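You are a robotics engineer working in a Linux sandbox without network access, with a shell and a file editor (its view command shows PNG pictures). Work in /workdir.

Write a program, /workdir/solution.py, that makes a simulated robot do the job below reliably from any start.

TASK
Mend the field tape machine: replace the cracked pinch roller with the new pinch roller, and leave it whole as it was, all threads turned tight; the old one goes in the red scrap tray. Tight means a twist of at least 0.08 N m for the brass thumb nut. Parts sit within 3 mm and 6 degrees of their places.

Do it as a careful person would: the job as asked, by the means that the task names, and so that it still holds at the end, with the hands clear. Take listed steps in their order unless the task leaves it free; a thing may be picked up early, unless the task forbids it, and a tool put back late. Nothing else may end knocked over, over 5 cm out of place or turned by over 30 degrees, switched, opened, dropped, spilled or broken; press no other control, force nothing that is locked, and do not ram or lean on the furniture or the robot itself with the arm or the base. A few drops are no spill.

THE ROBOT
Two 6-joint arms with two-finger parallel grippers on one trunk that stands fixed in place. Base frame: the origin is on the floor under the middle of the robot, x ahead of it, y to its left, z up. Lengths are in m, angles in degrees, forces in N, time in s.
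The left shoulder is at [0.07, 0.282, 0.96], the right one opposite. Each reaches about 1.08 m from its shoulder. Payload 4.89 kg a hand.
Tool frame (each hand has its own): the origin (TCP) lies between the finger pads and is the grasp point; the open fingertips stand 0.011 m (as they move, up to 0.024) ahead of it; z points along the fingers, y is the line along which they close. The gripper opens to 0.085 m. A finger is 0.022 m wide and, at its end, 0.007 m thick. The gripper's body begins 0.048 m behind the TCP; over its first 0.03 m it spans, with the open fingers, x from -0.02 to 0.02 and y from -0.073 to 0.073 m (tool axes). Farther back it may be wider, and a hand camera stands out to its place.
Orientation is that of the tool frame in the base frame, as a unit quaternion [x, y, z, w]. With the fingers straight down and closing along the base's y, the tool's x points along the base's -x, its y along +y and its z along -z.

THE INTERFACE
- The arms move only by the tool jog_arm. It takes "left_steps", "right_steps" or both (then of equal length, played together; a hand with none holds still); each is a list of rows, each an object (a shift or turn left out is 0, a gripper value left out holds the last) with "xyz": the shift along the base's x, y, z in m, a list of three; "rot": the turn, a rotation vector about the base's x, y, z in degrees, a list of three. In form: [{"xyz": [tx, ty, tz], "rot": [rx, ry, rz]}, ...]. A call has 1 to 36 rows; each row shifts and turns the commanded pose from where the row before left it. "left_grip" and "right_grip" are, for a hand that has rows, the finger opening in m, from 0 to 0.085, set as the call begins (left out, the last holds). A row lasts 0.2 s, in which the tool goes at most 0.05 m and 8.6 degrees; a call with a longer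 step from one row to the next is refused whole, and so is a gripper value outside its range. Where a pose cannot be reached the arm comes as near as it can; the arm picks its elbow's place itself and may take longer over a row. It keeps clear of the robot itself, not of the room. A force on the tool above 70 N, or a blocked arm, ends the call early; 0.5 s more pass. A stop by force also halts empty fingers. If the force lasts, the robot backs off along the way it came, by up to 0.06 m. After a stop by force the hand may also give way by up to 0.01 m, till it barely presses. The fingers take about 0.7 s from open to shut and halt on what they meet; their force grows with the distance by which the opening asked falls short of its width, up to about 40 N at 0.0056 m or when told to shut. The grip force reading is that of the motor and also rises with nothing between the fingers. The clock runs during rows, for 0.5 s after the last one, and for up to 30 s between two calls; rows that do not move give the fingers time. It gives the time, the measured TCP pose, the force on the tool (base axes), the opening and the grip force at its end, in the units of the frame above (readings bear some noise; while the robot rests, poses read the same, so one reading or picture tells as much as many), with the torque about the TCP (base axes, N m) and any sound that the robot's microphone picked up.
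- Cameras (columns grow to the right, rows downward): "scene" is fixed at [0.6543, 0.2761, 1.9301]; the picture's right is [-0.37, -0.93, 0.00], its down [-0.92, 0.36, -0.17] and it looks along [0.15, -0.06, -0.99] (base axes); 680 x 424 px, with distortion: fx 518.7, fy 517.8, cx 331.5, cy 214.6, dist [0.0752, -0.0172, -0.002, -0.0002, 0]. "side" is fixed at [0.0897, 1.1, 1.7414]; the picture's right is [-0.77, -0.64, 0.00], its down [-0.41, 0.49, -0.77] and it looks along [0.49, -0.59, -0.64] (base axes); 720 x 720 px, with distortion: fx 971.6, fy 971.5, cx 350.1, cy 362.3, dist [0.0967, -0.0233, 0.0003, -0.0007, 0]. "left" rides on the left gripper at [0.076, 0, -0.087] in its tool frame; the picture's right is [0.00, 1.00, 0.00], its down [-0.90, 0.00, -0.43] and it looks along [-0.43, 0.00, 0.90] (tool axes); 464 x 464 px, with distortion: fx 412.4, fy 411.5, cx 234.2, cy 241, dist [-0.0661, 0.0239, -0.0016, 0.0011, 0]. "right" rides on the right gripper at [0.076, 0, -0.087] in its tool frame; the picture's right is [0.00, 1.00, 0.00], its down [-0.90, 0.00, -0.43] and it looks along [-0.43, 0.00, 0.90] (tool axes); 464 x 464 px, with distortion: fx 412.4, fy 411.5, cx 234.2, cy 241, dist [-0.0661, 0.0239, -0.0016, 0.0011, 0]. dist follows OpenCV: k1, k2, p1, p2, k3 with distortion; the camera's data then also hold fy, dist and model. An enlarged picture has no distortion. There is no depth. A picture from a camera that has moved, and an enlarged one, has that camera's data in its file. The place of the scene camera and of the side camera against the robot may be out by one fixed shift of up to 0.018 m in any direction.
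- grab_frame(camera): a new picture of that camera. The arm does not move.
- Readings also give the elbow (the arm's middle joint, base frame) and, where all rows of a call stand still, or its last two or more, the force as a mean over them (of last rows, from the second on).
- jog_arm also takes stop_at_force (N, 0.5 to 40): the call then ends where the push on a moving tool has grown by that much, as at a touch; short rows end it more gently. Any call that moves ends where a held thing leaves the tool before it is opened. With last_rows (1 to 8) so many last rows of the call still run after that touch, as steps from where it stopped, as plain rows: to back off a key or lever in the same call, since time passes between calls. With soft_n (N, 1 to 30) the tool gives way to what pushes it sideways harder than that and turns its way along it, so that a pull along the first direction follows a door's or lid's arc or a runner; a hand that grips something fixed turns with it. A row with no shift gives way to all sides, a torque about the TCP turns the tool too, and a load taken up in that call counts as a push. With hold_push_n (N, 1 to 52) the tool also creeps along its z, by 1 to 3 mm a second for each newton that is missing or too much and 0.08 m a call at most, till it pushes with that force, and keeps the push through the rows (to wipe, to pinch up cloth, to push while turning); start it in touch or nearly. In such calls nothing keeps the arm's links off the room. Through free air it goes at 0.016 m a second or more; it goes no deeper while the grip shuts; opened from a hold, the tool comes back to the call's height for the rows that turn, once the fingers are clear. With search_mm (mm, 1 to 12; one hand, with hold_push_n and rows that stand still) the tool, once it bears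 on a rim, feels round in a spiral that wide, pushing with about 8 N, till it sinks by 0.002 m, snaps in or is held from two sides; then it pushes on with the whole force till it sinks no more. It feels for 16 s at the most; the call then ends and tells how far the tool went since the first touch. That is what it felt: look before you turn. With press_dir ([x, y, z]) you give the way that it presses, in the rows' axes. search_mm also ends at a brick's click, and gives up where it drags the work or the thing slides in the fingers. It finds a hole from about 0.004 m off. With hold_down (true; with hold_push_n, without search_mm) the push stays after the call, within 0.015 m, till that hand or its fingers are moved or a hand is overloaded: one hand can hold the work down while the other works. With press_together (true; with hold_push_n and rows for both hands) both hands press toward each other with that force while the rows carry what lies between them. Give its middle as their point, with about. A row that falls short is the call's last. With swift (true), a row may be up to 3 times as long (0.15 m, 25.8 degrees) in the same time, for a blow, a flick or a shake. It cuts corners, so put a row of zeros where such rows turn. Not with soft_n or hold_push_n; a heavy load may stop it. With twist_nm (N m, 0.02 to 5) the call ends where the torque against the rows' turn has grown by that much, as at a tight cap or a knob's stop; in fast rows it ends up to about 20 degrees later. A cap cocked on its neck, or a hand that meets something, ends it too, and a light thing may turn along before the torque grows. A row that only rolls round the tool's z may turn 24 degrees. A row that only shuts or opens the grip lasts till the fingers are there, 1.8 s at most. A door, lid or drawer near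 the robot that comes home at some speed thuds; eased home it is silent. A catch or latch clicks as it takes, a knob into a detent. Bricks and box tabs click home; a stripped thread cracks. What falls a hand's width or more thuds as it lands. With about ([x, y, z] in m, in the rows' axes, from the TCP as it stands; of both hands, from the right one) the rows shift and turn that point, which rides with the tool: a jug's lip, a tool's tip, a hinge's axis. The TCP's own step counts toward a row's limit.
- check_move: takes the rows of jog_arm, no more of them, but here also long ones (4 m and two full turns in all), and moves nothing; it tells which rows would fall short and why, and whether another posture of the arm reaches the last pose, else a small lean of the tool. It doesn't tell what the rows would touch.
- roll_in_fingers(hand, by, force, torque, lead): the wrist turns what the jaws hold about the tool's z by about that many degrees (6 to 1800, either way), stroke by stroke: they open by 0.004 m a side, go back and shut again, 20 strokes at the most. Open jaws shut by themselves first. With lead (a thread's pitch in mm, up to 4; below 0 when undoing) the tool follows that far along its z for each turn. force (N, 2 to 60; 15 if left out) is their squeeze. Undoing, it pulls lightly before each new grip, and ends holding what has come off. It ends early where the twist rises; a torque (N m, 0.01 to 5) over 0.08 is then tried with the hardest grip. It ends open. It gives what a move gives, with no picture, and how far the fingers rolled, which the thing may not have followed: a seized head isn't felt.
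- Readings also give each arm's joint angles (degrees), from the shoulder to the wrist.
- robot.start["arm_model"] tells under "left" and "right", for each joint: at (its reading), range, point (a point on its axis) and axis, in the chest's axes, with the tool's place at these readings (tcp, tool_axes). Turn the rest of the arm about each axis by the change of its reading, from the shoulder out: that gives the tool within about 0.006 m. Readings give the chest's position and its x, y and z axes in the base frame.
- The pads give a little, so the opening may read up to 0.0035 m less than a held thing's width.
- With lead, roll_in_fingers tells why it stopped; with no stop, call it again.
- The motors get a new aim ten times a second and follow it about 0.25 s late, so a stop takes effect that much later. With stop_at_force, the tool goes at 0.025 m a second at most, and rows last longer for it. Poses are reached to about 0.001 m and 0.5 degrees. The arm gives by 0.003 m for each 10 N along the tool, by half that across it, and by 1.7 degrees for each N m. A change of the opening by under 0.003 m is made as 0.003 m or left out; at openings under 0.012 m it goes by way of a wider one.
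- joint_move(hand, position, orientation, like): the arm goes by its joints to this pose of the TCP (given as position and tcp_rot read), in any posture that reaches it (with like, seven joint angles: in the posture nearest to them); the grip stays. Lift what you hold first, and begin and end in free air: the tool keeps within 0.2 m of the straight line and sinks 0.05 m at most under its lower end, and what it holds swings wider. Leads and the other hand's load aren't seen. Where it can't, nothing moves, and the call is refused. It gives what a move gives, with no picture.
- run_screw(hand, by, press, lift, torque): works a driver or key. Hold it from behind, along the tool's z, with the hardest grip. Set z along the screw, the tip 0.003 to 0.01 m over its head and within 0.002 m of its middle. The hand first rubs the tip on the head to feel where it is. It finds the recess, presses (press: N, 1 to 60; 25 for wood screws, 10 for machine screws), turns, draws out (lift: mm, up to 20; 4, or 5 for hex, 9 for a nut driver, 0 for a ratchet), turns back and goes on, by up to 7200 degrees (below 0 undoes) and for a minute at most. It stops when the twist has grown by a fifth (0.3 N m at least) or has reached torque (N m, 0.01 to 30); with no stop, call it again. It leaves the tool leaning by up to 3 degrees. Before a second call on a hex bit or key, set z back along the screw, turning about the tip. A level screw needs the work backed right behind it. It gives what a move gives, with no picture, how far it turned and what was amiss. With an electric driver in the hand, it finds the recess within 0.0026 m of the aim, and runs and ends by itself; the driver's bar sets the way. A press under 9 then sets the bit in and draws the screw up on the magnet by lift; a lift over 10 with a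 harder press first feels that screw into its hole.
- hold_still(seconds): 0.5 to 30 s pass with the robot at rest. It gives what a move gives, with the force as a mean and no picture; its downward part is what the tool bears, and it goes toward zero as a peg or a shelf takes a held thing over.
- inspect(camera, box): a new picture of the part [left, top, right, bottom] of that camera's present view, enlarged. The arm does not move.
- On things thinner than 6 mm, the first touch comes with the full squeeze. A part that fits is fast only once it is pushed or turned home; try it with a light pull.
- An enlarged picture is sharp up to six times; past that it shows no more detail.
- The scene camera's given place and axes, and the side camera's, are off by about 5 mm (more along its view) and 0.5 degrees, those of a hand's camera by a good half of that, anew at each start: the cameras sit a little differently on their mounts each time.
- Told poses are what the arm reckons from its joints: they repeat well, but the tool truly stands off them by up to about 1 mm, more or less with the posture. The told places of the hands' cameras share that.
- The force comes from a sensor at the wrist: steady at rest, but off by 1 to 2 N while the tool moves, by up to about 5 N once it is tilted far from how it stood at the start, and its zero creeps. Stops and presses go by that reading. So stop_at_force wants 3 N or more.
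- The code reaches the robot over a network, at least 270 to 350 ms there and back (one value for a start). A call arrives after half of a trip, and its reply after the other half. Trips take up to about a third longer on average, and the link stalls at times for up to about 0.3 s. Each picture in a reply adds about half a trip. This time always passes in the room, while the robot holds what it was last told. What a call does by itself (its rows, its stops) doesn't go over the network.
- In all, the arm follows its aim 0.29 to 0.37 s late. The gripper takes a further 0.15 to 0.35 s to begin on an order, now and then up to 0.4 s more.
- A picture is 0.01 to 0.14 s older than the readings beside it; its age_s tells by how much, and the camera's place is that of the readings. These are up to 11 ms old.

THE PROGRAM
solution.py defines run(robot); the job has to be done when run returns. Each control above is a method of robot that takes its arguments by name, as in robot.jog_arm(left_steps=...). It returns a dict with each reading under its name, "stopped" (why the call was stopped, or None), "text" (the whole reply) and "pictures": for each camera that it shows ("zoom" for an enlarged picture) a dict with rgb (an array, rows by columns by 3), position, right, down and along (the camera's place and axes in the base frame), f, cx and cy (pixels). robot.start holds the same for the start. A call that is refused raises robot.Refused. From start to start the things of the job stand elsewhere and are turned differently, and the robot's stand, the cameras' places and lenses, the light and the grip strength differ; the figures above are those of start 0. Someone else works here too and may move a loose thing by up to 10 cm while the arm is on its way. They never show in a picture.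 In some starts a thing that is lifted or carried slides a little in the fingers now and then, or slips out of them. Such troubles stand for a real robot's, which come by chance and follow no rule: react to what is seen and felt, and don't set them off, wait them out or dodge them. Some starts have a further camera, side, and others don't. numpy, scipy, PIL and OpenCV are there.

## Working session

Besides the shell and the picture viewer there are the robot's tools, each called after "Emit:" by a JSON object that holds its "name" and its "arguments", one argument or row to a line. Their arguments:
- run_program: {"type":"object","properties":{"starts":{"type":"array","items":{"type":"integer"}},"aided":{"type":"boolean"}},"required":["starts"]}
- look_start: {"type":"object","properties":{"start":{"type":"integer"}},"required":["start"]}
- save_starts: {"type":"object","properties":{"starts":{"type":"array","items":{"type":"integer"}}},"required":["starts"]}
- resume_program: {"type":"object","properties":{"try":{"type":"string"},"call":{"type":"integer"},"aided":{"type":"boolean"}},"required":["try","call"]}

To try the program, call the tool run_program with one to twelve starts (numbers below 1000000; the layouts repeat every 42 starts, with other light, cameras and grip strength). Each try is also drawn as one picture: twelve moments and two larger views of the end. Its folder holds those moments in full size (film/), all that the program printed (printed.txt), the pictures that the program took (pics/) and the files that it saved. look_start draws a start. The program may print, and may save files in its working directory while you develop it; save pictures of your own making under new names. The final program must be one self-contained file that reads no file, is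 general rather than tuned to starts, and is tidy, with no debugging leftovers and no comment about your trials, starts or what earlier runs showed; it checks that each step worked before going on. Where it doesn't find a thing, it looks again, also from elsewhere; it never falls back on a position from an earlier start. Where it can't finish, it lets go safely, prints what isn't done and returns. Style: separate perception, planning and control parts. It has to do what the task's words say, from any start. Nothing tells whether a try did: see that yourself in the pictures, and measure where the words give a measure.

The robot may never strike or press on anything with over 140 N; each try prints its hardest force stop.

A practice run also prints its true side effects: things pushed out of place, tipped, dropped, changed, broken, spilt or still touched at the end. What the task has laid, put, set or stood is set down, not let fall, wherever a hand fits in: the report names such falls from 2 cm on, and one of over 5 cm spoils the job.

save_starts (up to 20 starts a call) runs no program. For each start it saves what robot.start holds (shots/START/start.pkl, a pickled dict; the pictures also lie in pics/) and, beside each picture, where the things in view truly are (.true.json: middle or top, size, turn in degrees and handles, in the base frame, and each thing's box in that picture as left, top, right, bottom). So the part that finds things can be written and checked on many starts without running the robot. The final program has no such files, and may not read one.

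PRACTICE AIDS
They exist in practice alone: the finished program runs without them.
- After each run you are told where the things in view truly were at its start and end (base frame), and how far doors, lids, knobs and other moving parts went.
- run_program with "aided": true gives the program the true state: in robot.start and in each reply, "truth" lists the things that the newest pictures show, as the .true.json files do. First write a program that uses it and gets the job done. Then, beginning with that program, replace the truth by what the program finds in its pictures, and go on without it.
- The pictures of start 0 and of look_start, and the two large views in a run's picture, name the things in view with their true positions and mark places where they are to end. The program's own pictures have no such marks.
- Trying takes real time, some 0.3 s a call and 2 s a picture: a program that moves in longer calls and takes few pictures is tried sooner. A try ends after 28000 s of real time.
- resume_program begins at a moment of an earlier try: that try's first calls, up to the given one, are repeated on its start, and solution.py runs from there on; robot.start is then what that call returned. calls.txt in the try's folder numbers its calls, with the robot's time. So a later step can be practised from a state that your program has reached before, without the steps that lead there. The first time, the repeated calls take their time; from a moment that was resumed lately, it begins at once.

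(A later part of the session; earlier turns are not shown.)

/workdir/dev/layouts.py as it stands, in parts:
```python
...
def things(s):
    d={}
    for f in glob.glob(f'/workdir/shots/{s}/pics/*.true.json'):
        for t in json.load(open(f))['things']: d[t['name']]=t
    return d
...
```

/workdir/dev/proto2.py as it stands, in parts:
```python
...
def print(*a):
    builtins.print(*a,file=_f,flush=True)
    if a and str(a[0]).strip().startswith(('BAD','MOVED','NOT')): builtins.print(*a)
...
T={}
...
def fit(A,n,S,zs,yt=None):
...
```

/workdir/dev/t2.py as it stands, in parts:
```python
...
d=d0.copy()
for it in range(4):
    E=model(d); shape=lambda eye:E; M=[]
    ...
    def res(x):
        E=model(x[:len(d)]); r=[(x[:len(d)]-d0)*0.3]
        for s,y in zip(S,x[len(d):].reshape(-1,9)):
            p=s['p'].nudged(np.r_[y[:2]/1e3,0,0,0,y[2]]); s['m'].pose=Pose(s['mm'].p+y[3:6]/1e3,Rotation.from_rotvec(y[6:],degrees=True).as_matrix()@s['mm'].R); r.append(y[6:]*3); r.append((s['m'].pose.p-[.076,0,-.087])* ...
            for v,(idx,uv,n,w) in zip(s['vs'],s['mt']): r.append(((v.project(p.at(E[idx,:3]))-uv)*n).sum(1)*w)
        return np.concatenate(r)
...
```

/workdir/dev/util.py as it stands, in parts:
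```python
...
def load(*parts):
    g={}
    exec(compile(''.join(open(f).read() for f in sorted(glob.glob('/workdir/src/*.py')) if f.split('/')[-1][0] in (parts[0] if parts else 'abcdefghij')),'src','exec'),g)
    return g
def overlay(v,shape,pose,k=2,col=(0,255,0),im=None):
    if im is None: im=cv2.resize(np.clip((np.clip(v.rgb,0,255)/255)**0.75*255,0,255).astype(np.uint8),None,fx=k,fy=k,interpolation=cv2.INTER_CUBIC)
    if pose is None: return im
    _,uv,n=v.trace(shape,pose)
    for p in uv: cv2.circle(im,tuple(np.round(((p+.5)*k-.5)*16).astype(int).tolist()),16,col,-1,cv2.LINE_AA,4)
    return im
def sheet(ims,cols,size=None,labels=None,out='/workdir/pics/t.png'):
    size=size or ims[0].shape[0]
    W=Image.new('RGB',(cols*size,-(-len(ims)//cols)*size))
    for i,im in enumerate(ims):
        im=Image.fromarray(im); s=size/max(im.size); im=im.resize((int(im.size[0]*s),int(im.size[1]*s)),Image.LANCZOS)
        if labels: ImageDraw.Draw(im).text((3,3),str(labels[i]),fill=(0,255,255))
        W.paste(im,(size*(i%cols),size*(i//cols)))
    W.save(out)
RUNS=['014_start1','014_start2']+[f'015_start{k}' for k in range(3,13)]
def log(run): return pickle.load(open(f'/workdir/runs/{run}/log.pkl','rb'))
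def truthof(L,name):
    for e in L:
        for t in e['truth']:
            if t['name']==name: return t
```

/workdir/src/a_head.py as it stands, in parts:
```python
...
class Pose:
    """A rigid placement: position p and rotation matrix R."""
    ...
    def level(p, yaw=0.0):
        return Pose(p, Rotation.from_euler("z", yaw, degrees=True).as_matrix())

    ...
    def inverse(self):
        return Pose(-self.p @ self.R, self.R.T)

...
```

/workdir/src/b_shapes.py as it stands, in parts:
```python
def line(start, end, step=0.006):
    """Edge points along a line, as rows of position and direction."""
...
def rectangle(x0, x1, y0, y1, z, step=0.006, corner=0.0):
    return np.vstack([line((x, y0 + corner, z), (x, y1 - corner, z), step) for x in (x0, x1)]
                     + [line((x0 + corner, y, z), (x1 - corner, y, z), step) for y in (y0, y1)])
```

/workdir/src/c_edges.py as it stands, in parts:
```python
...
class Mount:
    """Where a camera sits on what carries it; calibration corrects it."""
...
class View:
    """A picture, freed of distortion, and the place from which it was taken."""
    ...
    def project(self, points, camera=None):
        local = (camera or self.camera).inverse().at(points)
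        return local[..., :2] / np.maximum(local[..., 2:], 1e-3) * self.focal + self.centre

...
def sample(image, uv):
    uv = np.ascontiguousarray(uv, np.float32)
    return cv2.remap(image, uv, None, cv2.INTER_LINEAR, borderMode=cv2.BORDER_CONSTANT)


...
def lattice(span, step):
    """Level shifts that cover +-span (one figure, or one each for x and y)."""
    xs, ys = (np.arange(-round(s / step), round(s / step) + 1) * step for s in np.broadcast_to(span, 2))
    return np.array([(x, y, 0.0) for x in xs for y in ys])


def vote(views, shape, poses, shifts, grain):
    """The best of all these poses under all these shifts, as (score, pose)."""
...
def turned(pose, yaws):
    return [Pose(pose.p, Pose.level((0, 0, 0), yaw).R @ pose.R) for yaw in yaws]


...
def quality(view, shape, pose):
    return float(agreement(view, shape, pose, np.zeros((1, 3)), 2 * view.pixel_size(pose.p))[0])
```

```bash
cd /workdir; sed -i 's/r=\[(x\[:len(d)\]-d0)\*0.3\]/r=[(x[:len(d)]-d0)*0.3,np.full(4000,(x[2]-150)*0.5)]/; s/range(4)/range(2)/' dev/t2.py; python3 dev/t2.py | tail -2
cat > dev/t4.py <<'E'
sys_path=__import__('sys').path.insert(0,'/workdir/dev')
from util import *
globals().update(load('abc'))
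def tool(e): return Pose(e['p'],Rotation.from_quat(e['q']).as_matrix())
E=np.vstack([line((-.0292,-.145,0),(-.0292,.145,0)),line((.1565,-.03,0),(.1565,.03,0)),rectangle(-.0112,.0112,-.0654,.0654,.045,0.004)]+sum([[line((-.025,g*.15,0),(.15,g*.15,0)),arc((.0916,g*.0744,.0135),.0645,60,0,2.4),arc((.0038,g*.1183,.014),.0095,16),arc((.0916,g*.0744,.0162),.007,10)] for g in(1,-1)],[]))
shape=lambda eye:E
L=log('014_start2'); es=L[:3]
m=Mount(es[0]['pic'],tool(es[0])); vs=[View(e['pic'],m,tool(e)) for e in es]; c=truthof(L,'head cover')['centre']
p=Pose.level([c[0],c[1],0.83]); s,p=vote(vs[:1],shape,[p],lattice(0.012,0.001),0.002)
p=fit(vs,shape,p,(.01,.01,0,0,0,1),(.008,.005,.003,.002,.001,.001),(.003,.003,.003,.3,.3,.3)); print(p.p,m.pose.p)
for n in ('brass thumb nut','roller collar','cracked pinch roller','new pinch roller'): print(truthof(L,n))
def ortho(v,c,half,res):
    g=np.arange(-half,half,res)+res/2; X,Y=np.meshgrid(-g,-g,indexing='ij'); P=np.stack([X,Y,0*X],-1)+c
    im=np.clip(sample(v.rgb,v.project(P)),0,255); return ((im/255)**.6*255).astype(np.uint8)
ims=[]
for i,z,r in((10,.869,.004),(13,.844,.004),(17,.842,.0039),(24,.775,.004),(34,.775,.004),(25,.868,.002)):
    e=L[i]; v=View(e['pic'],m,tool(e)); q=Pose([*e['P'][:2],z]); sh=lambda eye:arc((0,0,0),r,40)
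    if i==34: sh=lambda eye:arc((0,0,0),.0065,40)
    s,q=vote([v],sh,[q],lattice(.003,.0002),.0003); q=fit([v],sh,q,(.001,.001,0,0,0,0),(.0005,.0004)); print(e['tag'],s,q.p-p.p)
    im=ortho(v,q.p,.015,.00005)
    for k in range(-14,15): cv2.line(im,(300+k*20,296 if k%5 else 290),(300+k*20,304 if k%5 else 310),(0,255,0),1); cv2.line(im,(296 if k%5 else 290,300+k*20),(304 if k%5 else 310,300+k*20),(0,255,0),1)
    ims.append(im)
sheet(ims,3)
E
python3 dev/t4.py
```

```text
{'front': -29.34, 'rear': 156.39, 'side': 149.98, 'rx': 91.63, 'ry': 74.52, 'rr': 64.57, 'rz': 13.33, 'sx': 11.23, 'sy': 65.53, 'px': 3.79, 'py': 118.36, 'pr': 9.55, 'pz': 13.77, 'hz': 16.05, 'hr': 7.0} 0.11213249075951601
[ 75.2   0.1 -85.7]
[0.8608685  0.25514781 0.83      ] [ 0.07905833  0.00079274 -0.08644578]
{'name': 'brass thumb nut', 'centre': [0.858, 0.219, 0.864], 'size': [0.019, 0.018, 0.01], 'yaw': -90.0, 'tilt': 0, 'foot_top_z': [0.859, 0.869]}
{'name': 'roller collar', 'centre': [0.858, 0.219, 0.855], 'size': [0.021, 0.02, 0.008], 'yaw': -90.0, 'tilt': 0, 'foot_top_z': [0.851, 0.859]}
{'name': 'cracked pinch roller', 'centre': [0.858, 0.219, 0.844], 'size': [0.025, 0.024, 0.014], 'yaw': -90.0, 'tilt': 0, 'foot_top_z': [0.837, 0.851]}
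{'name': 'new pinch roller', 'centre': [0.938, -0.069, 0.768], 'size': [0.025, 0.024, 0.014], 'yaw': -70.0, 'tilt': 0, 'foot_top_z': [0.761, 0.775]}
pre brass thumb nut 0.4749244749546051 [-0.00265122 -0.03556689  0.039     ]
put brass thumb nut 0.4108654856681824 [-0.01206162  0.05302653  0.014     ]
put roller collar 0.5696825981140137 [-0.01078229  0.01209417  0.012     ]
put cracked pinch roller 0.6214169263839722 [-0.01443619 -0.22433932 -0.055     ]
pre new pinch roller 0.4767070412635803 [-0.01476947 -0.2241671  -0.055     ]
bare 0.5838990211486816 [-0.00258498 -0.03557984  0.038     ]
```

View /workdir/pics/t.png

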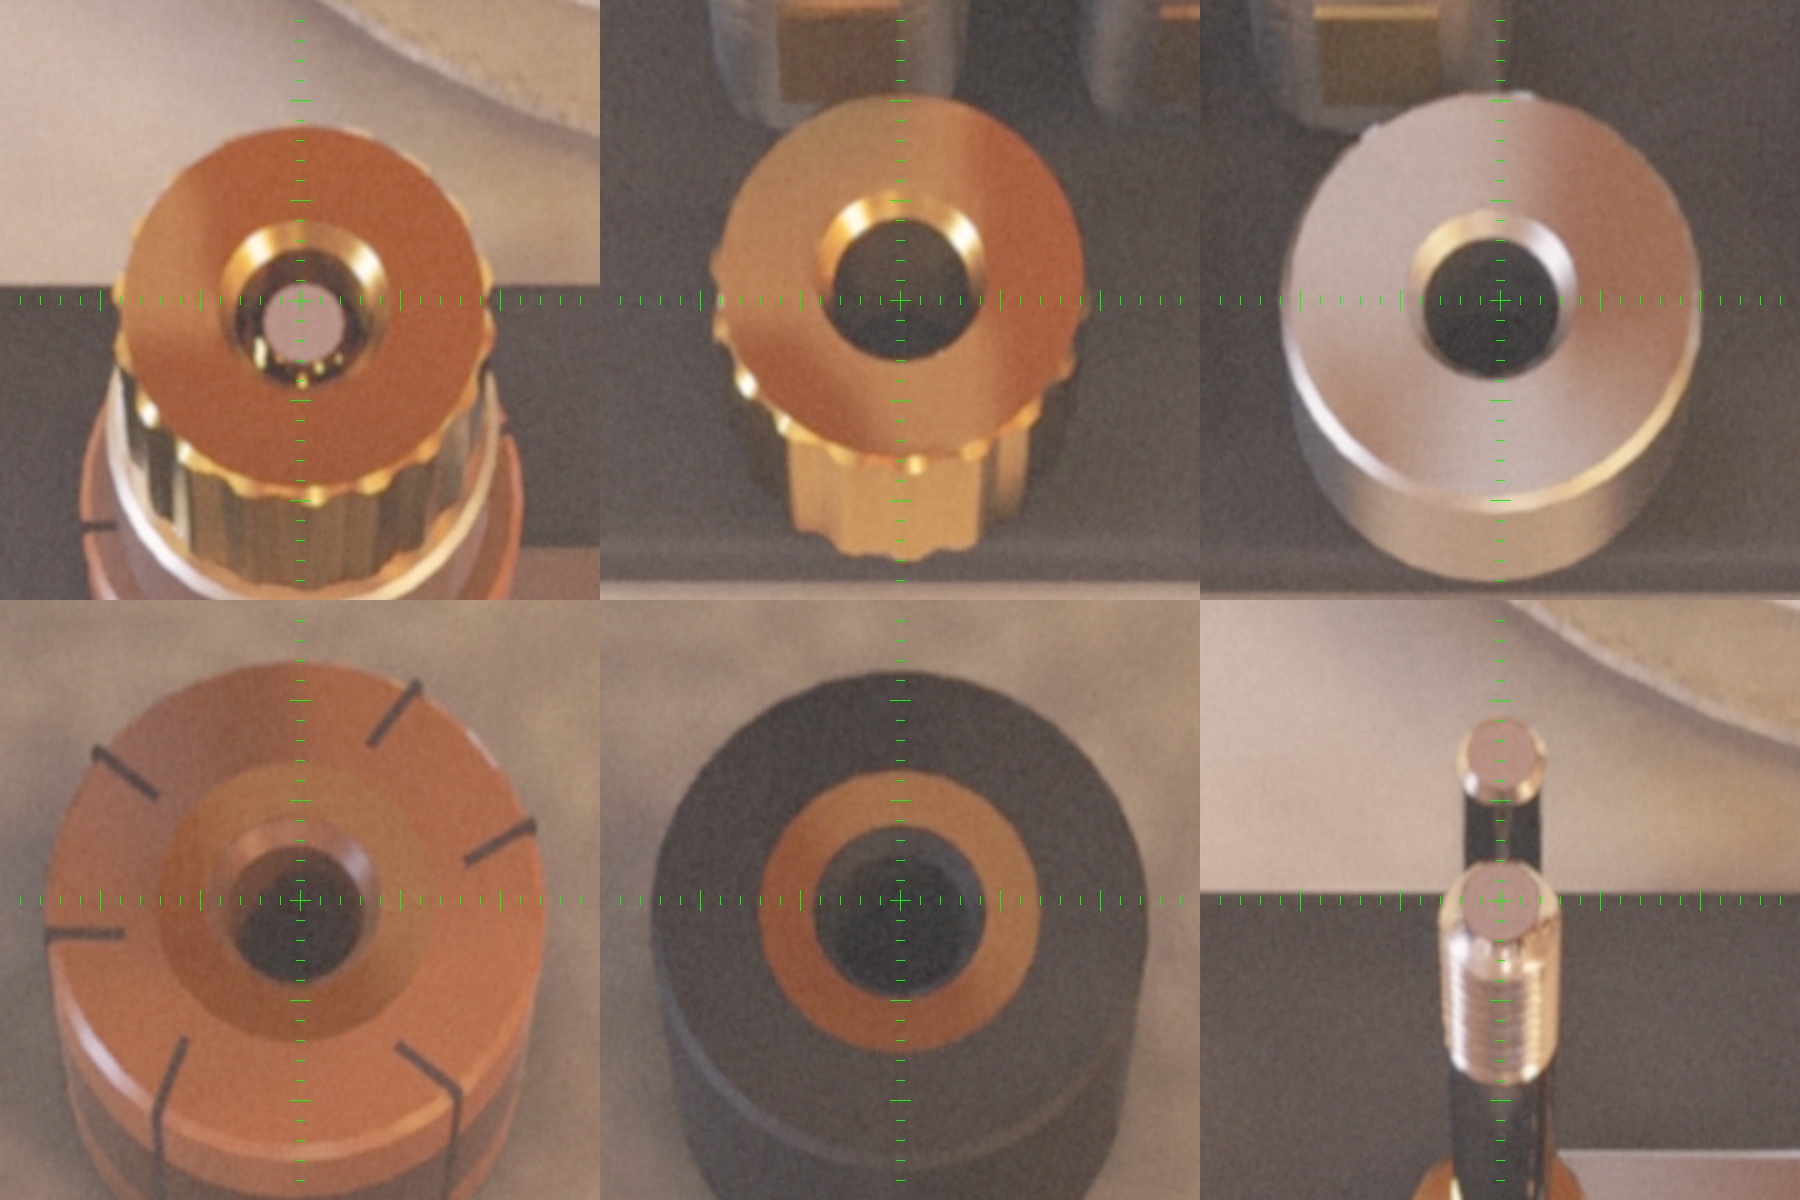

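```bash
cd /workdir; cat > src/b_shapes.py <<'E'
# ======================================================================================
# The shapes of things
# ======================================================================================
# A shape is a function from the eye's place, in the thing's own frame, to its visible edges.
# The machine's frame lies on the deck under the middle of the cover, with x toward the reels.

DESK = -0.075
SPINDLE = np.array([-0.0026, -0.0356, 0.0])
SPINDLE_TOP = 0.038
PLATE_TOP = 0.004
REEL_TOP = 0.0134
REELS = [(0.0916, 0.0745), (0.0916, -0.0745)]
POSTS = [(0.0038, 0.1184), (0.0038, -0.1184)]
COVER_SIZE = np.array([0.047, 0.150, 0.045])
THREAD_PITCH_MM = 1.0


def line(start, end, step=0.006):
    """Edge points along a line, as rows of position and direction."""
    start, end = np.array(start, float), np.array(end, float)
    length = np.linalg.norm(end - start)
    count = max(2, round(length / step))
    points = start + (end - start) * ((np.arange(count) + 0.5) / count)[:, None]
    return np.hstack([points, np.tile((end - start) / length, (count, 1))])


def arc(centre, radius, count, middle=0.0, half=np.pi):
    angles = middle + half * ((np.arange(count) + 0.5) / count * 2 - 1)
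    cos, sin, zero = np.cos(angles), np.sin(angles), np.zeros(count)
    return np.hstack([np.column_stack([cos, sin, zero]) * radius + centre, np.column_stack([-sin, cos, zero])])


def rectangle(half_x, half_y, z, step=0.006, corner=0.002):
    x, y = half_x - corner, half_y - corner
    return np.vstack([line((s * half_x, -y, z), (s * half_x, y, z), step) for s in (1, -1)]
                     + [line((-x, s * half_y, z), (x, s * half_y, z), step) for s in (1, -1)])


def rigid(*edges):
    edges = np.vstack(edges)
    return lambda eye: edges


DECK_EDGES = np.vstack(
    [line((-0.0293, -0.145, 0), (-0.0293, 0.145, 0)), line((0.1564, -0.03, 0), (0.1564, 0.03, 0))]
    + [line((-0.025, y, 0), (0.15, y, 0)) for y in (0.15, -0.15)]
    + [arc((x, y, REEL_TOP), 0.0646, 50, half=2.4) for x, y in REELS]
    + [arc((x, y, 0.016), 0.007, 10) for x, y in REELS]
    + [arc((x, y, 0.0138), 0.0095, 14) for x, y in POSTS])
STRIP_EDGES = rectangle(0.0112, 0.0655, COVER_SIZE[2], 0.003, 0.001)

DECK = rigid(DECK_EDGES)
CLOSED_MACHINE = rigid(DECK_EDGES, STRIP_EDGES[::2])
COVER = rigid(STRIP_EDGES)


class Tray:
    """A tray; its frame lies on the desk under its middle, with x along its length."""

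    def __init__(self, name, half, wall, floor, rim, corner):
        self.name, self.half, self.wall, self.floor, self.rim = name, np.array(half), wall, floor, rim
        self.shape = rigid(rectangle(*self.half, rim, 0.005, corner), rectangle(*(self.half - wall), rim, 0.005, corner))
        self.pose = None


class Ring:
    """A part that goes on the spindle; its frame lies at its middle, with z along its bore."""

    def __init__(self, name, radius, face, height, seat, grip_depth, bush=None):
        self.name, self.radius, self.face, self.height = name, radius, face, height
        self.seat, self.grip_depth, self.bush = seat, grip_depth, bush
        self.pose = None

    def shape(self, eye):
        near = np.arctan2(eye[1], eye[0])
        top = np.array([0, 0, np.copysign(self.height / 2, eye[2])])
        inward = -top / abs(top[2])
        facing = (abs(eye[2]) - self.height / 2) / np.linalg.norm(eye)
        edges = [arc(-top - 0.0005 * inward, self.radius, 20, near, 1.3)]
        if facing > 0.25:
            edges += [arc(top, self.face, 36), arc(top, 0.0042, 24),
                      arc(top + 0.0008 * inward, 0.0034, 10, near + np.pi, 1.6)]
            edges += [arc(top, self.bush, 32)] if self.bush else []
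        else:
            edges += [arc(top + 0.0005 * inward, self.radius, 20, near, 1.3)]
        if facing < 0.9:
            for side in (near + 1.45, near - 1.45):
                flank = self.radius * np.array([np.cos(side), np.sin(side), 0])
                edges.append(line(flank + 0.8 * top, flank - 0.8 * top, 0.0015))
        return np.vstack(edges)

    def rest_height(self, lean):
        """How high its middle stands above what it rests on."""
        return self.height / 2 * np.cos(np.radians(lean)) + self.radius * np.sin(np.radians(lean))


def make_rings():
    return (Ring("brass thumb nut", 0.0093, 0.00905, 0.010, 0.029, 0.008),
            Ring("roller collar", 0.01045, 0.0099, 0.008, 0.021, 0.006),
            Ring("cracked pinch roller", 0.01245, 0.0119, 0.014, 0.007, 0.011, bush=0.007),
            Ring("new pinch roller", 0.01245, 0.0119, 0.014, 0.007, 0.011, bush=0.007))


def make_trays():
    return (Tray("spare roller tray", (0.100, 0.075), 0.004, 0.006, 0.012, 0.006),
            Tray("red scrap tray", (0.065, 0.0425), 0.005, 0.004, 0.024, 0.012))


E
cat >> dev/util.py <<'E'
def setup(g,run):
    Pose,Rotation,Mount,View=g['Pose'],g['Rotation'],g['Mount'],g['View']
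    tool=lambda e: Pose(e['p'],Rotation.from_quat(e['q']).as_matrix())
    L=log(run); es=L[:3]
    m=Mount(es[0]['pic'],tool(es[0])); vs=[View(e['pic'],m,tool(e)) for e in es]; c=truthof(L,'head cover')['centre']
    p=Pose.level([c[0],c[1],0.83]); s,p=g['vote'](vs[:1],g['CLOSED_MACHINE'],[p],g['lattice'](0.012,0.001),0.002)
    p=g['fit'](vs,g['CLOSED_MACHINE'],p,(.01,.01,0,0,0,1),(.008,.005,.003,.002,.001,.001),(.003,.003,.003,.3,.3,.3))
    return L,m,p,tool
E
cat > dev/t5.py <<'E'
sys_path=__import__('sys').path.insert(0,'/workdir/dev')
from util import *
G=load('abc'); globals().update(G)
R={r.name:r for r in make_rings()}; ims=[];lab=[]
np.set_printoptions(suppress=True,linewidth=200)
for run in RUNS:
    L,m,p,tool=setup(G,run)
    for e in L:
        if e['hand']!='left' or e['P'] is None: continue
        tag=e['tag']; n=tag.split(' ',1)[1] if ' ' in tag else 'brass thumb nut'
        if tag=='bare': continue
        r=R[n]; t=[t for t in e['truth'] if t['name']==n]
        if not t or t[0]['tilt']>20: continue
        c=np.array(t[0]['centre']); T=tool(e); v=View(e['pic'],m,T)
        held=tag.startswith(('lifted','carried','above'))
        q=Pose.level(c,np.degrees(np.arctan2(-T.R[0,1],T.R[1,1])))
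        s,q=vote([v],r.shape,[q],lattice(.006,.0003),.0005)
        a=fit([v],r.shape,q,(.002,.002,.0002,.2,.2,0),(.0005,.0004))
        b=fit([v],r.shape,q,(.002,.002,.003,5,5,0),(.0006,.0005,.0004,.0004))
        d=q.inverse()@b
        if run in RUNS[:2] or not held and 0: print(run[4:],tag[:22].ljust(22),round(s,2),round(quality(v,r.shape,a),2),round(quality(v,r.shape,b),2),'vs truth',np.round((a.p-c)*1000,1),'loose-tight',np.round(q.R.T@(b.p-a.p)*1000,1),np.round(Rotation.from_matrix(d.R).as_rotvec(degrees=True)[:2],1),'y',round(T.inverse().at(a.p)[1]*1000,2) if held else '')
        elif held: print(run[4:],tag[:7],round(quality(v,r.shape,a),2),np.round(q.R.T@(b.p-a.p)*1000,1),np.round(Rotation.from_matrix(d.R).as_rotvec(degrees=True)[:2],1),'y',round(T.inverse().at(a.p)[1]*1000,2))
        if run==RUNS[0] and tag.startswith(('pre','carr')): ims.append(overlay(v,r.shape,a,1)); lab.append(tag)
sheet(ims[:8],4,labels=lab)
E
python3 dev/t5.py
```

```text
start1 nut80                  0.61 0.57 0.61 vs truth [-0.1  0.4  0.2] loose-tight [-0.9 -0.   1.5] [-0.6  0.2] y 
start1 nut-80                 0.66 0.64 0.65 vs truth [0.2 0.  0.2] loose-tight [-0.8  0.   1.3] [0.8 0.3] y 
start1 pre brass thumb nut    0.66 0.63 0.67 vs truth [0.1 0.4 0.2] loose-tight [-0.8  0.1  1.3] [1.  0.1] y 
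start1 lifted brass thumb nut 0.65 0.61 0.63 vs truth [0.  0.2 0.1] loose-tight [-0.9 -0.   1.2] [-0.1  1.4] y 0.08
start1 carried brass thumb nu 0.72 0.74 0.74 vs truth [0.3 0.2 0.1] loose-tight [-0.1  0.   0.2] [0.4 0.2] y 0.13
start1 put brass thumb nut    0.69 0.65 0.66 vs truth [-0.6  0.1  0.2] loose-tight [-0.5  0.   0.9] [0.5 0. ] y 
start1 pre roller collar      0.66 0.67 0.69 vs truth [-0.6  0.2  0.2] loose-tight [-0.5  0.   1.1] [ 0.2 -0.5] y 
start1 lifted roller collar   0.68 0.72 0.68 vs truth [-0.6  0.2  0.3] loose-tight [-0.4  0.   0.8] [ 0.2 -0.8] y 0.09
start1 carried roller collar  0.74 0.75 0.74 vs truth [0.  0.5 0.3] loose-tight [-0.5  0.1  0.8] [ 0.7 -0.3] y 0.1
start1 put roller collar      0.89 0.88 0.9 vs truth [-0.5  0.4  0.3] loose-tight [-0.7 -0.   1.4] [ 0.3 -0.6] y 
start1 pre cracked pinch roll 0.52 0.5 0.55 vs truth [-0.2  0.2  0.2] loose-tight [-0.6  0.   1.3] [ 0.1 -0.2] y 
start1 lifted cracked pinch r 0.82 0.77 0.79 vs truth [-0.4  0.9  0.3] loose-tight [-0.6 -0.   0.8] [ 0. -0.] y 0.13
start1 carried cracked pinch  0.73 0.68 0.69 vs truth [-0.4  0.5  0.3] loose-tight [-0.5 -0.   0.7] [-0.1 -0.1] y 0.12
start1 put cracked pinch roll 0.64 0.58 0.65 vs truth [0.1 0.7 0.2] loose-tight [-0.9 -0.   1.5] [ 0.1 -0. ] y 
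start1 pre new pinch roller   0.87 0.8 0.85 vs truth [0.1 0.7 0.3] loose-tight [-0.6 -0.   1.2] [ 0.  -0.3] y 
start1 lifted new pinch rolle 0.79 0.74 0.77 vs truth [-0.2  1.   0.4] loose-tight [-0.7  0.   0.9] [ 0.1 -0.1] y 0.11
start2 nut80                  0.62 0.55 0.63 vs truth [-0.1  0.3  0.2] loose-tight [-1.1 -0.   1.7] [0.1 0.1] y 
start2 nut-80                 0.63 0.61 0.64 vs truth [-0.1  0.1  0.2] loose-tight [-1.  -0.   1.6] [0.1 0.5] y 
start2 pre brass thumb nut    0.71 0.69 0.71 vs truth [-0.1  0.5  0.1] loose-tight [-0.5  0.   0.7] [0.6 0.8] y 
start2 lifted brass thumb nut 0.6 0.55 0.55 vs truth [0.  0.4 0.1] loose-tight [-0.4  0.   0.6] [-0.1 -0.9] y -0.01
start2 carried brass thumb nu 0.78 0.74 0.75 vs truth [0.2 0.6 0.2] loose-tight [-0.6 -0.   0.9] [ 0.2 -0.3] y 0.05
start2 put brass thumb nut    0.69 0.67 0.69 vs truth [-0.   0.1  0.1] loose-tight [-0.8  0.   1.3] [-0.1  0.8] y 
start2 pre roller collar      0.66 0.63 0.66 vs truth [-0.1  0.5  0.2] loose-tight [-0.6  0.   1.3] [ 0.1 -0.3] y 
start2 lifted roller collar   0.73 0.75 0.7 vs truth [-0.3  0.1  0.2] loose-tight [-0.5 -0.   0.8] [-0.6 -0.1] y 0.04
start2 carried roller collar  0.73 0.71 0.7 vs truth [0.4 0.7 0.3] loose-tight [-0.8 -0.   1.1] [-0.7 -0.1] y 0.03
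start2 put roller collar      0.86 0.82 0.85 vs truth [-0.8  0.7  0.3] loose-tight [-0.8  0.   1.6] [ 0.1 -0.2] y 
start2 pre cracked pinch roll 0.54 0.49 0.53 vs truth [-0.2  0.7  0.2] loose-tight [-0.7 -0.   1.4] [ 0.1 -0.1] y 
start2 lifted cracked pinch r 0.82 0.74 0.79 vs truth [0.1 0.1 0.3] loose-tight [-0.9  0.   1.1] [-0.3  0.2] y 0.05
start2 carried cracked pinch  0.77 0.75 0.76 vs truth [-0.4  1.   0.2] loose-tight [-0.2 -0.   0.3] [-0.3 -0.1] y 0.06
start2 put cracked pinch roll 0.65 0.6 0.64 vs truth [0.2 0.  0.2] loose-tight [-0.8  0.1  1.3] [0.2 0.1] y 
start2 pre new pinch roller   0.87 0.81 0.85 vs truth [0.4 0.  0.3] loose-tight [-0.7  0.   1.2] [ 0.  -0.1] y 
start2 lifted new pinch rolle 0.81 0.74 0.74 vs truth [0.5 0.8 0.3] loose-tight [-1.   0.   1.2] [-0.   0.1] y 0.02
start2 carried new pinch roll 0.8 0.67 0.68 vs truth [0.7 0.5 0.2] loose-tight [-0.8 -0.   1. ] [-0.2  0.1] y 0.03
start2 above new pinch roller 0.82 0.71 0.71 vs truth [0.1 0.5 0.2] loose-tight [-0.7 -0.   0.8] [-0.3  0.2] y 0.06
start2 fitted new pinch rolle 0.46 0.47 0.49 vs truth [ 0.2 -0.2  0.1] loose-tight [-0.6  0.   1.1] [0.2 0.1] y 
start2 pre roller collar      0.83 0.8 0.83 vs truth [-0.8  0.6  0.2] loose-tight [-0.7 -0.   1.5] [ 0.2 -0.3] y 
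start2 lifted roller collar   0.7 0.72 0.72 vs truth [-0.2  0.8  0.2] loose-tight [-0.6  0.   0.8] [-0.3  0. ] y 0.02
start2 carried roller collar  0.69 0.7 0.67 vs truth [0.3 0.7 0.3] loose-tight [-1.1  0.   1.5] [-0.6  0.1] y 0.01
start2 above roller collar    0.68 0.69 0.71 vs truth [0.3 0.9 0.3] loose-tight [-1.   0.   1.4] [-0.4  0.2] y -0.0
start2 fitted roller collar   0.73 0.7 0.72 vs truth [0.1 0.5 0.2] loose-tight [-0.6  0.   1.3] [ 0.  -0.1] y 
start2 pre brass thumb nut    0.67 0.63 0.65 vs truth [-0.3  0.1  0.1] loose-tight [-0.8  0.   1.2] [0.1 1. ] y 
start2 lifted brass thumb nut 0.77 0.73 0.73 vs truth [-0.4  0.8  0.1] loose-tight [-0.3 -0.   0.3] [-0.4  0. ] y 0.07
start2 carried brass thumb nu 0.79 0.76 0.78 vs truth [-0.3  0.6 -0. ] loose-tight [-0.4 -0.1  0.5] [-1.3  0.7] y 0.1
start2 above brass thumb nut  0.76 0.73 0.76 vs truth [-0.7  0.7 -0. ] loose-tight [-0.1 -0.1  0.1] [-1.2  0.7] y 0.12
start2 tight                  0.62 0.61 0.66 vs truth [0.3 0.2 0.1] loose-tight [-0.6 -0.1  0.8] [-0.8  0.8] y 
start3 lifted  0.83 [-0.2  0.   0.2] [-0.   0.1] y 0.26
start3 carried 0.8 [-1.1  0.1  1. ] [0.4 0.2] y 0.21
start4 lifted  0.83 [-0.4 -0.   0.4] [-0.3 -0. ] y 0.04
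start4 carried 0.8 [-0.5  0.   0.4] [-0.1 -0.1] y 0.02
start5 lifted  0.76 [-0.8  0.   0.8] [0.1 0. ] y 0.13
start5 carried 0.8 [-0.9  0.   0.8] [0.3 0.2] y 0.13
start6 lifted  0.83 [-0.5  0.   0.6] [ 0.5 -0.3] y 0.44
start6 carried 0.73 [-0.7  0.1  0.8] [ 0.9 -0.4] y 0.42
start7 lifted  0.79 [-1.2 -0.1  1.6] [-0.1 -0.2] y 0.48
start7 carried 0.82 [-0.9 -0.   1.2] [-0.1 -0.2] y 0.46
start8 lifted  0.74 [-0.2 -0.1  0.3] [-0.7 -0.2] y 0.22
start8 carried 0.78 [-0.6 -0.   0.6] [-0.6  0.1] y 0.22
start9 lifted  0.87 [-0.5 -0.   0.7] [ 0.1 -0.3] y 0.15
start9 carried 0.83 [-0.6 -0.   0.8] [-0.1 -0.4] y 0.16
start10 lifted  0.84 [-0.5 -0.   0.7] [ 0.1 -0.3] y 0.17
start10 carried 0.79 [-0.6 -0.   0.8] [ 0.1 -0.2] y 0.15
start11 lifted  0.8 [-1.4  0.   1.4] [0. 0.] y 0.12
start11 carried 0.8 [-1.1  0.   1.1] [ 0.1 -0. ] y 0.11
start12 lifted  0.88 [-0.7 -0.   0.8] [ 0.  -0.2] y 0.24
start12 carried 0.88 [-0.8 -0.   0.9] [-0.1 -0.2] y 0.26
```

View /workdir/pics/t.png

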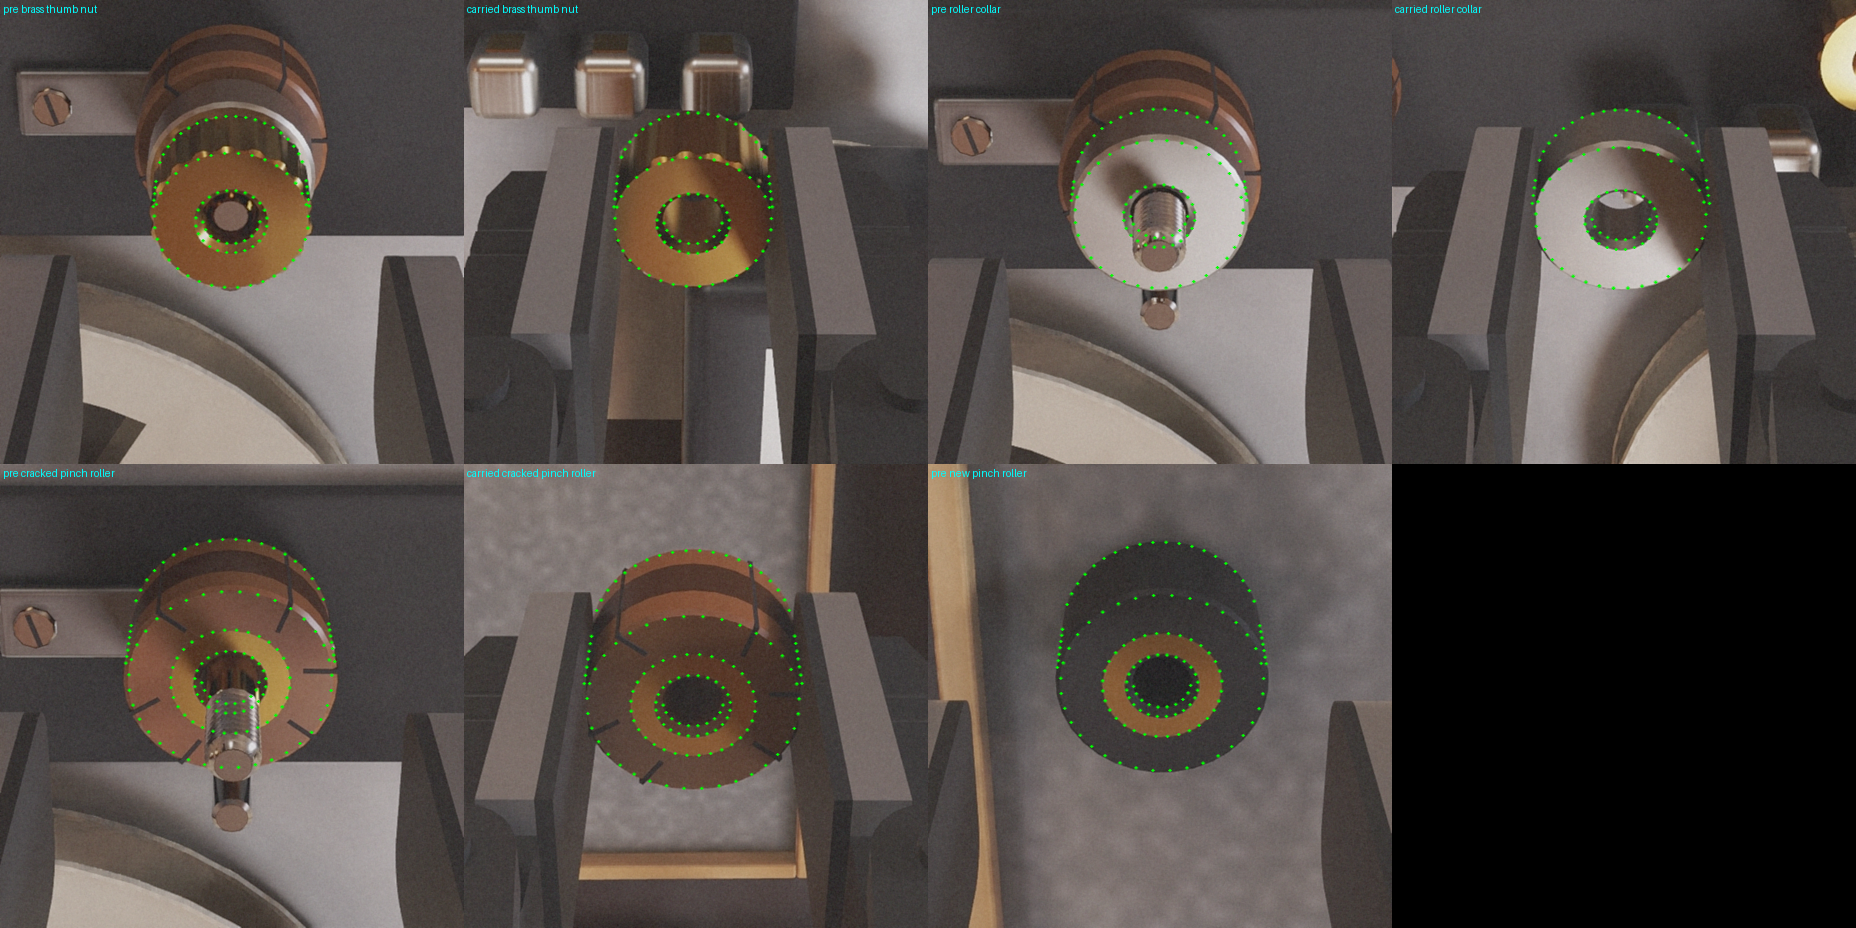

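```bash
cd /workdir; python3 - <<'E'
s=open('src/b_shapes.py').read()
s=s.replace("""            edges += [arc(top, self.face, 36), arc(top, 0.0042, 24),
                      arc(top + 0.0008 * inward, 0.0034, 10, near + np.pi, 1.6)]""","""            edges += [arc(top, self.face, 12, near, 1.0), arc(top, 0.0042, 24),
                      arc(top + 0.0005 * inward, self.radius, 24, near + np.pi, 2.0),
                      arc(top + 0.0008 * inward, 0.0034, 10, near + np.pi, 1.6)]""")
open('src/b_shapes.py','w').write(s)
E
python3 dev/t5.py | python3 -c "
import sys,re,numpy as np,collections
d=collections.defaultdict(list)
for l in sys.stdin:
    b=re.findall(r'\[([^\]]*)\]',l); k='nut' if 'nut' in l or 'thumb' in l or 'tight ' in l[:14] else 'collar' if 'collar' in l else 'old' if 'cracked' in l else 'new'
    d[k,any(w in l for w in('lifted','carried','above'))].append([float(x) for x in (b[-2]+' '+b[-1]).split()])
for k,v in d.items(): print(k,len(v),np.round(np.mean(v,0),2),np.round(np.std(v,0),2))"
cat > dev/t6.py <<'E'
sys_path=__import__('sys').path.insert(0,'/workdir/dev')
from util import *
import time
G=load('abc'); globals().update(G)
np.set_printoptions(suppress=True,linewidth=200)
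ims=[]
spare,scrap=make_trays()
for run in RUNS:
    L,m,p,tool=setup(G,run)
    es=[e for e in L if e['tag'] in('r0','r50','r-50')]
    mr=Mount(es[0]['pic'],tool(es[0])); vs=[View(e['pic'],mr,tool(e)) for e in es]
    out=[]
    for tr in (spare,scrap):
        t0=time.time()
        c=Pose(p.at([0.05,-0.33,DESK]))
        s,q=vote(vs[:1],tr.shape,turned(c,range(-90,90,3)),lattice((.08,.16),.004),.005)
        s2,q=vote(vs[:1],tr.shape,turned(q,np.arange(-3,3.1,.5)),lattice(.005,.001),.0015)
        cal=tr is spare
        q=fit(vs[:1],tr.shape,q,(.003,.003,0,0,0,1),(.003,.002,.001),(.003,.003,.003,.3,.3,.3) if cal else (0,)*6)
        if cal and len(vs)>1: q=fit(vs,tr.shape,q,(.01,.01,0,0,0,1),(.006,.004,.002,.001,.001),(.003,.003,.003,.3,.3,.3))
        t=truthof(L,tr.name); tc=t.get('centre',t.get('top'))
        out+=[round(s,2),round(s2,2),[round(quality(v,tr.shape,q),2) for v in vs],np.round((q.p-tc)[:2]*1000,1),round(q.yaw-t['yaw']-90,1),round(time.time()-t0,1)]
        tr.pose=q
    print(run,*out,np.round(mr.pose.p*1000,1))
    if run==RUNS[0]:
        for v in vs[:2]: ims.append(overlay(v,spare.shape,spare.pose,im=overlay(v,scrap.shape,scrap.pose)))
sheet(ims,2)
for s in range(44):
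    st=pickle.load(open(f'shots/{s}/start.pkl','rb')); import layouts; c=np.array(layouts.things(s)['head cover']['centre']); o=[]
    for cam in('scene','side'):
        pic=st['pictures'][cam]; v=View(pic,Mount(pic)); t0=time.time()
        sc,q=vote([v],CLOSED_MACHINE,turned(Pose([.78,.15,.83]),range(-30,31,3)),lattice((.25,.4),.006),.007)
        o+=[cam,round(sc,2),np.round((q.p-c)[:2]*1000),round(q.yaw)]
    print(s,*o,round(time.time()-t0,1))
E
python3 dev/t6.py
```

```text
('nut', False) 10 [-0.81 -0.02  1.33  0.19  0.19] [0.4  0.04 0.61 0.52 0.51]
('nut', True) 7 [-0.49 -0.03  0.67 -0.41 -0.09] [0.27 0.05 0.36 0.67 0.71]
('collar', False) 6 [-0.57  0.    1.1  -0.03  0.07] [0.12 0.   0.2  0.17 0.14]
('collar', True) 7 [-0.54  0.    0.77  0.07  0.13] [0.24 0.   0.3  0.44 0.27]
('old', False) 4 [-0.65 -0.02  1.1   0.12  0.18] [0.11 0.04 0.1  0.04 0.25]
('old', True) 4 [-0.43  0.    0.55 -0.12  0.28] [0.22 0.   0.29 0.13 0.15]
('new', False) 3 [-0.47  0.    0.73  0.1   0.3 ] [0.09 0.   0.19 0.08 0.08]
('new', True) 24 [-0.6   0.    0.66  0.01  0.1 ] [0.28 0.   0.3  0.29 0.17]
014_start1 0.85 0.86 [0.94, 0.77, 0.88] [-0.2  0.1] -0.2 2.5 0.8 0.76 [0.76, 0.67, 0.45] [-0.4  0.8] 0.3 1.0 [ 76.1  -1.3 -89.1]
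014_start2 0.62 0.67 [0.63, 0.58, 0.71] [-2.8 -1.1] -0.0 2.7 0.71 0.79 [0.77, 0.7, 0.38] [-1.1  5.9] -0.1 1.0 [ 74.3   0.8 -83.4]
015_start3 0.8 0.87 [0.82] [ 3.8 -0.7] -0.4 2.2 0.76 0.72 [0.72] [ 1.4 -1.7] -0.2 1.0 [ 75.5  -0.3 -85.9]
015_start4 0.86 0.96 [0.98] [-2.5 -2.1] 0.4 2.1 0.72 0.75 [0.71] [-0.7 -0.4] -0.3 1.0 [ 76.7   0.5 -88. ]
015_start5 0.73 0.92 [0.96] [1.6 4.7] 0.3 2.2 0.81 0.77 [0.75] [-1.1  6. ] 0.0 1.0 [ 75.1   0.4 -84.7]
015_start6 0.93 0.85 [0.96] [2.7 1.5] 0.2 2.1 0.71 0.68 [0.68] [-0.4  3.2] -0.2 1.0 [ 76.1  -0.4 -91.1]
015_start7 0.88 0.84 [0.78] [ 4.8 -1.9] 0.1 2.1 0.86 0.81 [0.77] [ 1.8 -0.4] 0.4 1.0 [ 76.3   1.2 -84. ]
015_start8 0.77 0.96 [0.95] [-3.4  0.2] -0.7 2.1 0.82 0.78 [0.79] [-6.4 -1.2] -0.4 1.0 [ 76.6  -0.3 -86.6]
015_start9 0.83 0.89 [0.96] [-1.2  0. ] -0.1 2.1 0.81 0.78 [0.77] [-4.7 -0.1] -0.1 0.9 [ 75.7  -1.2 -89.6]
015_start10 0.7 0.91 [0.92] [ 0.5 -1.3] -0.7 2.3 0.77 0.71 [0.71] [-3.5 -1.1] -0.6 1.0 [ 77.2   0.1 -86. ]
015_start11 0.85 0.8 [0.79] [ 5.4 -2.8] -0.3 2.0 0.77 0.83 [0.79] [1.7 3.3] 0.3 1.0 [ 76.1   1.1 -87. ]
015_start12 0.58 0.74 [0.74] [ 0.9 -0.5] -0.0 2.1 0.76 0.73 [0.73] [-1.3  0.5] -0.1 1.0 [ 76.3   0.4 -85.4]
0 scene 0.73 [  5. -13.] 0 side 0.6 [11. -7.] 0 2.8
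1 scene 0.59 [-5. -1.] 0 side 0.53 [  7. -13.] 3 2.8
2 scene 0.74 [ 9. -3.] 0 side 0.6 [ 9. -9.] 0 2.9
3 scene 0.56 [17.  9.] 0 side 0.68 [ 17. -15.] 0 2.9
4 scene 0.78 [-9. -1.] 0 side 0.58 [ 3. 11.] 0 2.8
5 scene 0.62 [-7. 13.] 0 side 0.53 [23. 25.] 0 2.9
6 scene 0.66 [1. 5.] 0 side 0.6 [-5. 17.] 0 2.8
7 scene 0.61 [-11. -13.] 0 side 0.52 [  1. -25.] 0 2.8
8 scene 0.61 [ 5. -1.] 0 side 0.48 [ 17. -43.] 3 2.8
9 scene 0.69 [-5. -5.] 0 side 0.67 [1. 1.] 0 2.9
10 scene 0.56 [-1. -5.] 0 side 0.64 [  5. -17.] 0 2.9
11 scene 0.63 [-5. -3.] 0 side 0.61 [ 1. -9.] 0 2.7
12 scene 0.57 [ 3. -3.] 0 side 0.61 [3. 3.] 0 2.8
13 scene 0.55 [-15.   1.] 0 side 0.55 [-15.  -5.] 0 2.7
14 scene 0.71 [-15.   7.] 0 side 0.63 [3. 1.] 0 2.8
15 scene 0.74 [ 1. -3.] 0 side 0.49 [ 1. -9.] 0 2.8
16 scene 0.57 [-5.  5.] 0 side 0.59 [ 1. 17.] 0 2.8
17 scene 0.72 [ 1. -3.] 0 side 0.58 [ 7. -3.] 0 2.9
18 scene 0.65 [-1. -9.] 0 side 0.66 [ 5. -9.] 0 2.7
19 scene 0.67 [3. 1.] 0 side 0.72 [-9. -5.] 0 2.8
20 scene 0.64 [-3. -7.] 0 side 0.54 [ 3. -7.] 0 2.8
21 scene 0.69 [-9. -9.] 0 side 0.43 [ 27. -75.] 3 2.7
22 scene 0.66 [-3. 13.] 0 side 0.59 [-15. -11.] 0 2.7
23 scene 0.65 [-7.  1.] 0 side 0.62 [-1.  1.] 0 2.7
24 scene 0.6 [-5. -5.] 0 side 0.56 [25. 25.] 0 2.8
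25 scene 0.65 [-3.  5.] 0 side 0.61 [-3. -7.] 0 2.8
26 scene 0.63 [-13.  -5.] 0 side 0.65 [23. -5.] 0 2.9
27 scene 0.7 [-9.  1.] 0 side 0.66 [  3. -11.] 0 3.3
28 scene 0.54 [-1. 17.] 0 side 0.69 [11.  5.] 0 3.1
29 scene 0.61 [-7.  1.] 0 side 0.53 [-1. -5.] 0 3.1
30 scene 0.59 [-7. 17.] 0 side 0.54 [ 5. 23.] 0 2.9
31 scene 0.69 [-11.  -5.] 0 side 0.55 [  1. -11.] 0 3.0
32 scene 0.55 [-5.  3.] 0 side 0.5 [ 1. -9.] 0 2.9
33 scene 0.57 [5. 5.] 0 side 0.57 [ 5. -1.] 0 2.9
34 scene 0.62 [ -9. -21.] 0 side 0.7 [-9.  9.] 0 2.9
35 scene 0.69 [-3.  9.] 0 side 0.7 [  3. -15.] 0 3.0
36 scene 0.62 [-5. 15.] 0 side 0.4 [  7. -15.] 0 3.2
37 scene 0.74 [1. 7.] 0 side 0.62 [ 7. -5.] 0 3.1
38 scene 0.75 [ 7. -5.] 0 side 0.47 [31. 49.] 0 3.2
39 scene 0.59 [-13.  11.] 0 side 0.68 [  5. -13.] 0 3.4
40 scene 0.66 [ 5. -5.] 0 side 0.68 [ -1. -11.] 0 3.1
41 scene 0.63 [-1.  3.] 0 side 0.36 [-139. -375.] -30 3.3
42 scene 0.69 [  5. -13.] 0 side 0.53 [ 11. -13.] 0 3.6
43 scene 0.6 [ 7. -7.] 0 side 0.55 [ 19. -31.] 0 3.5
```

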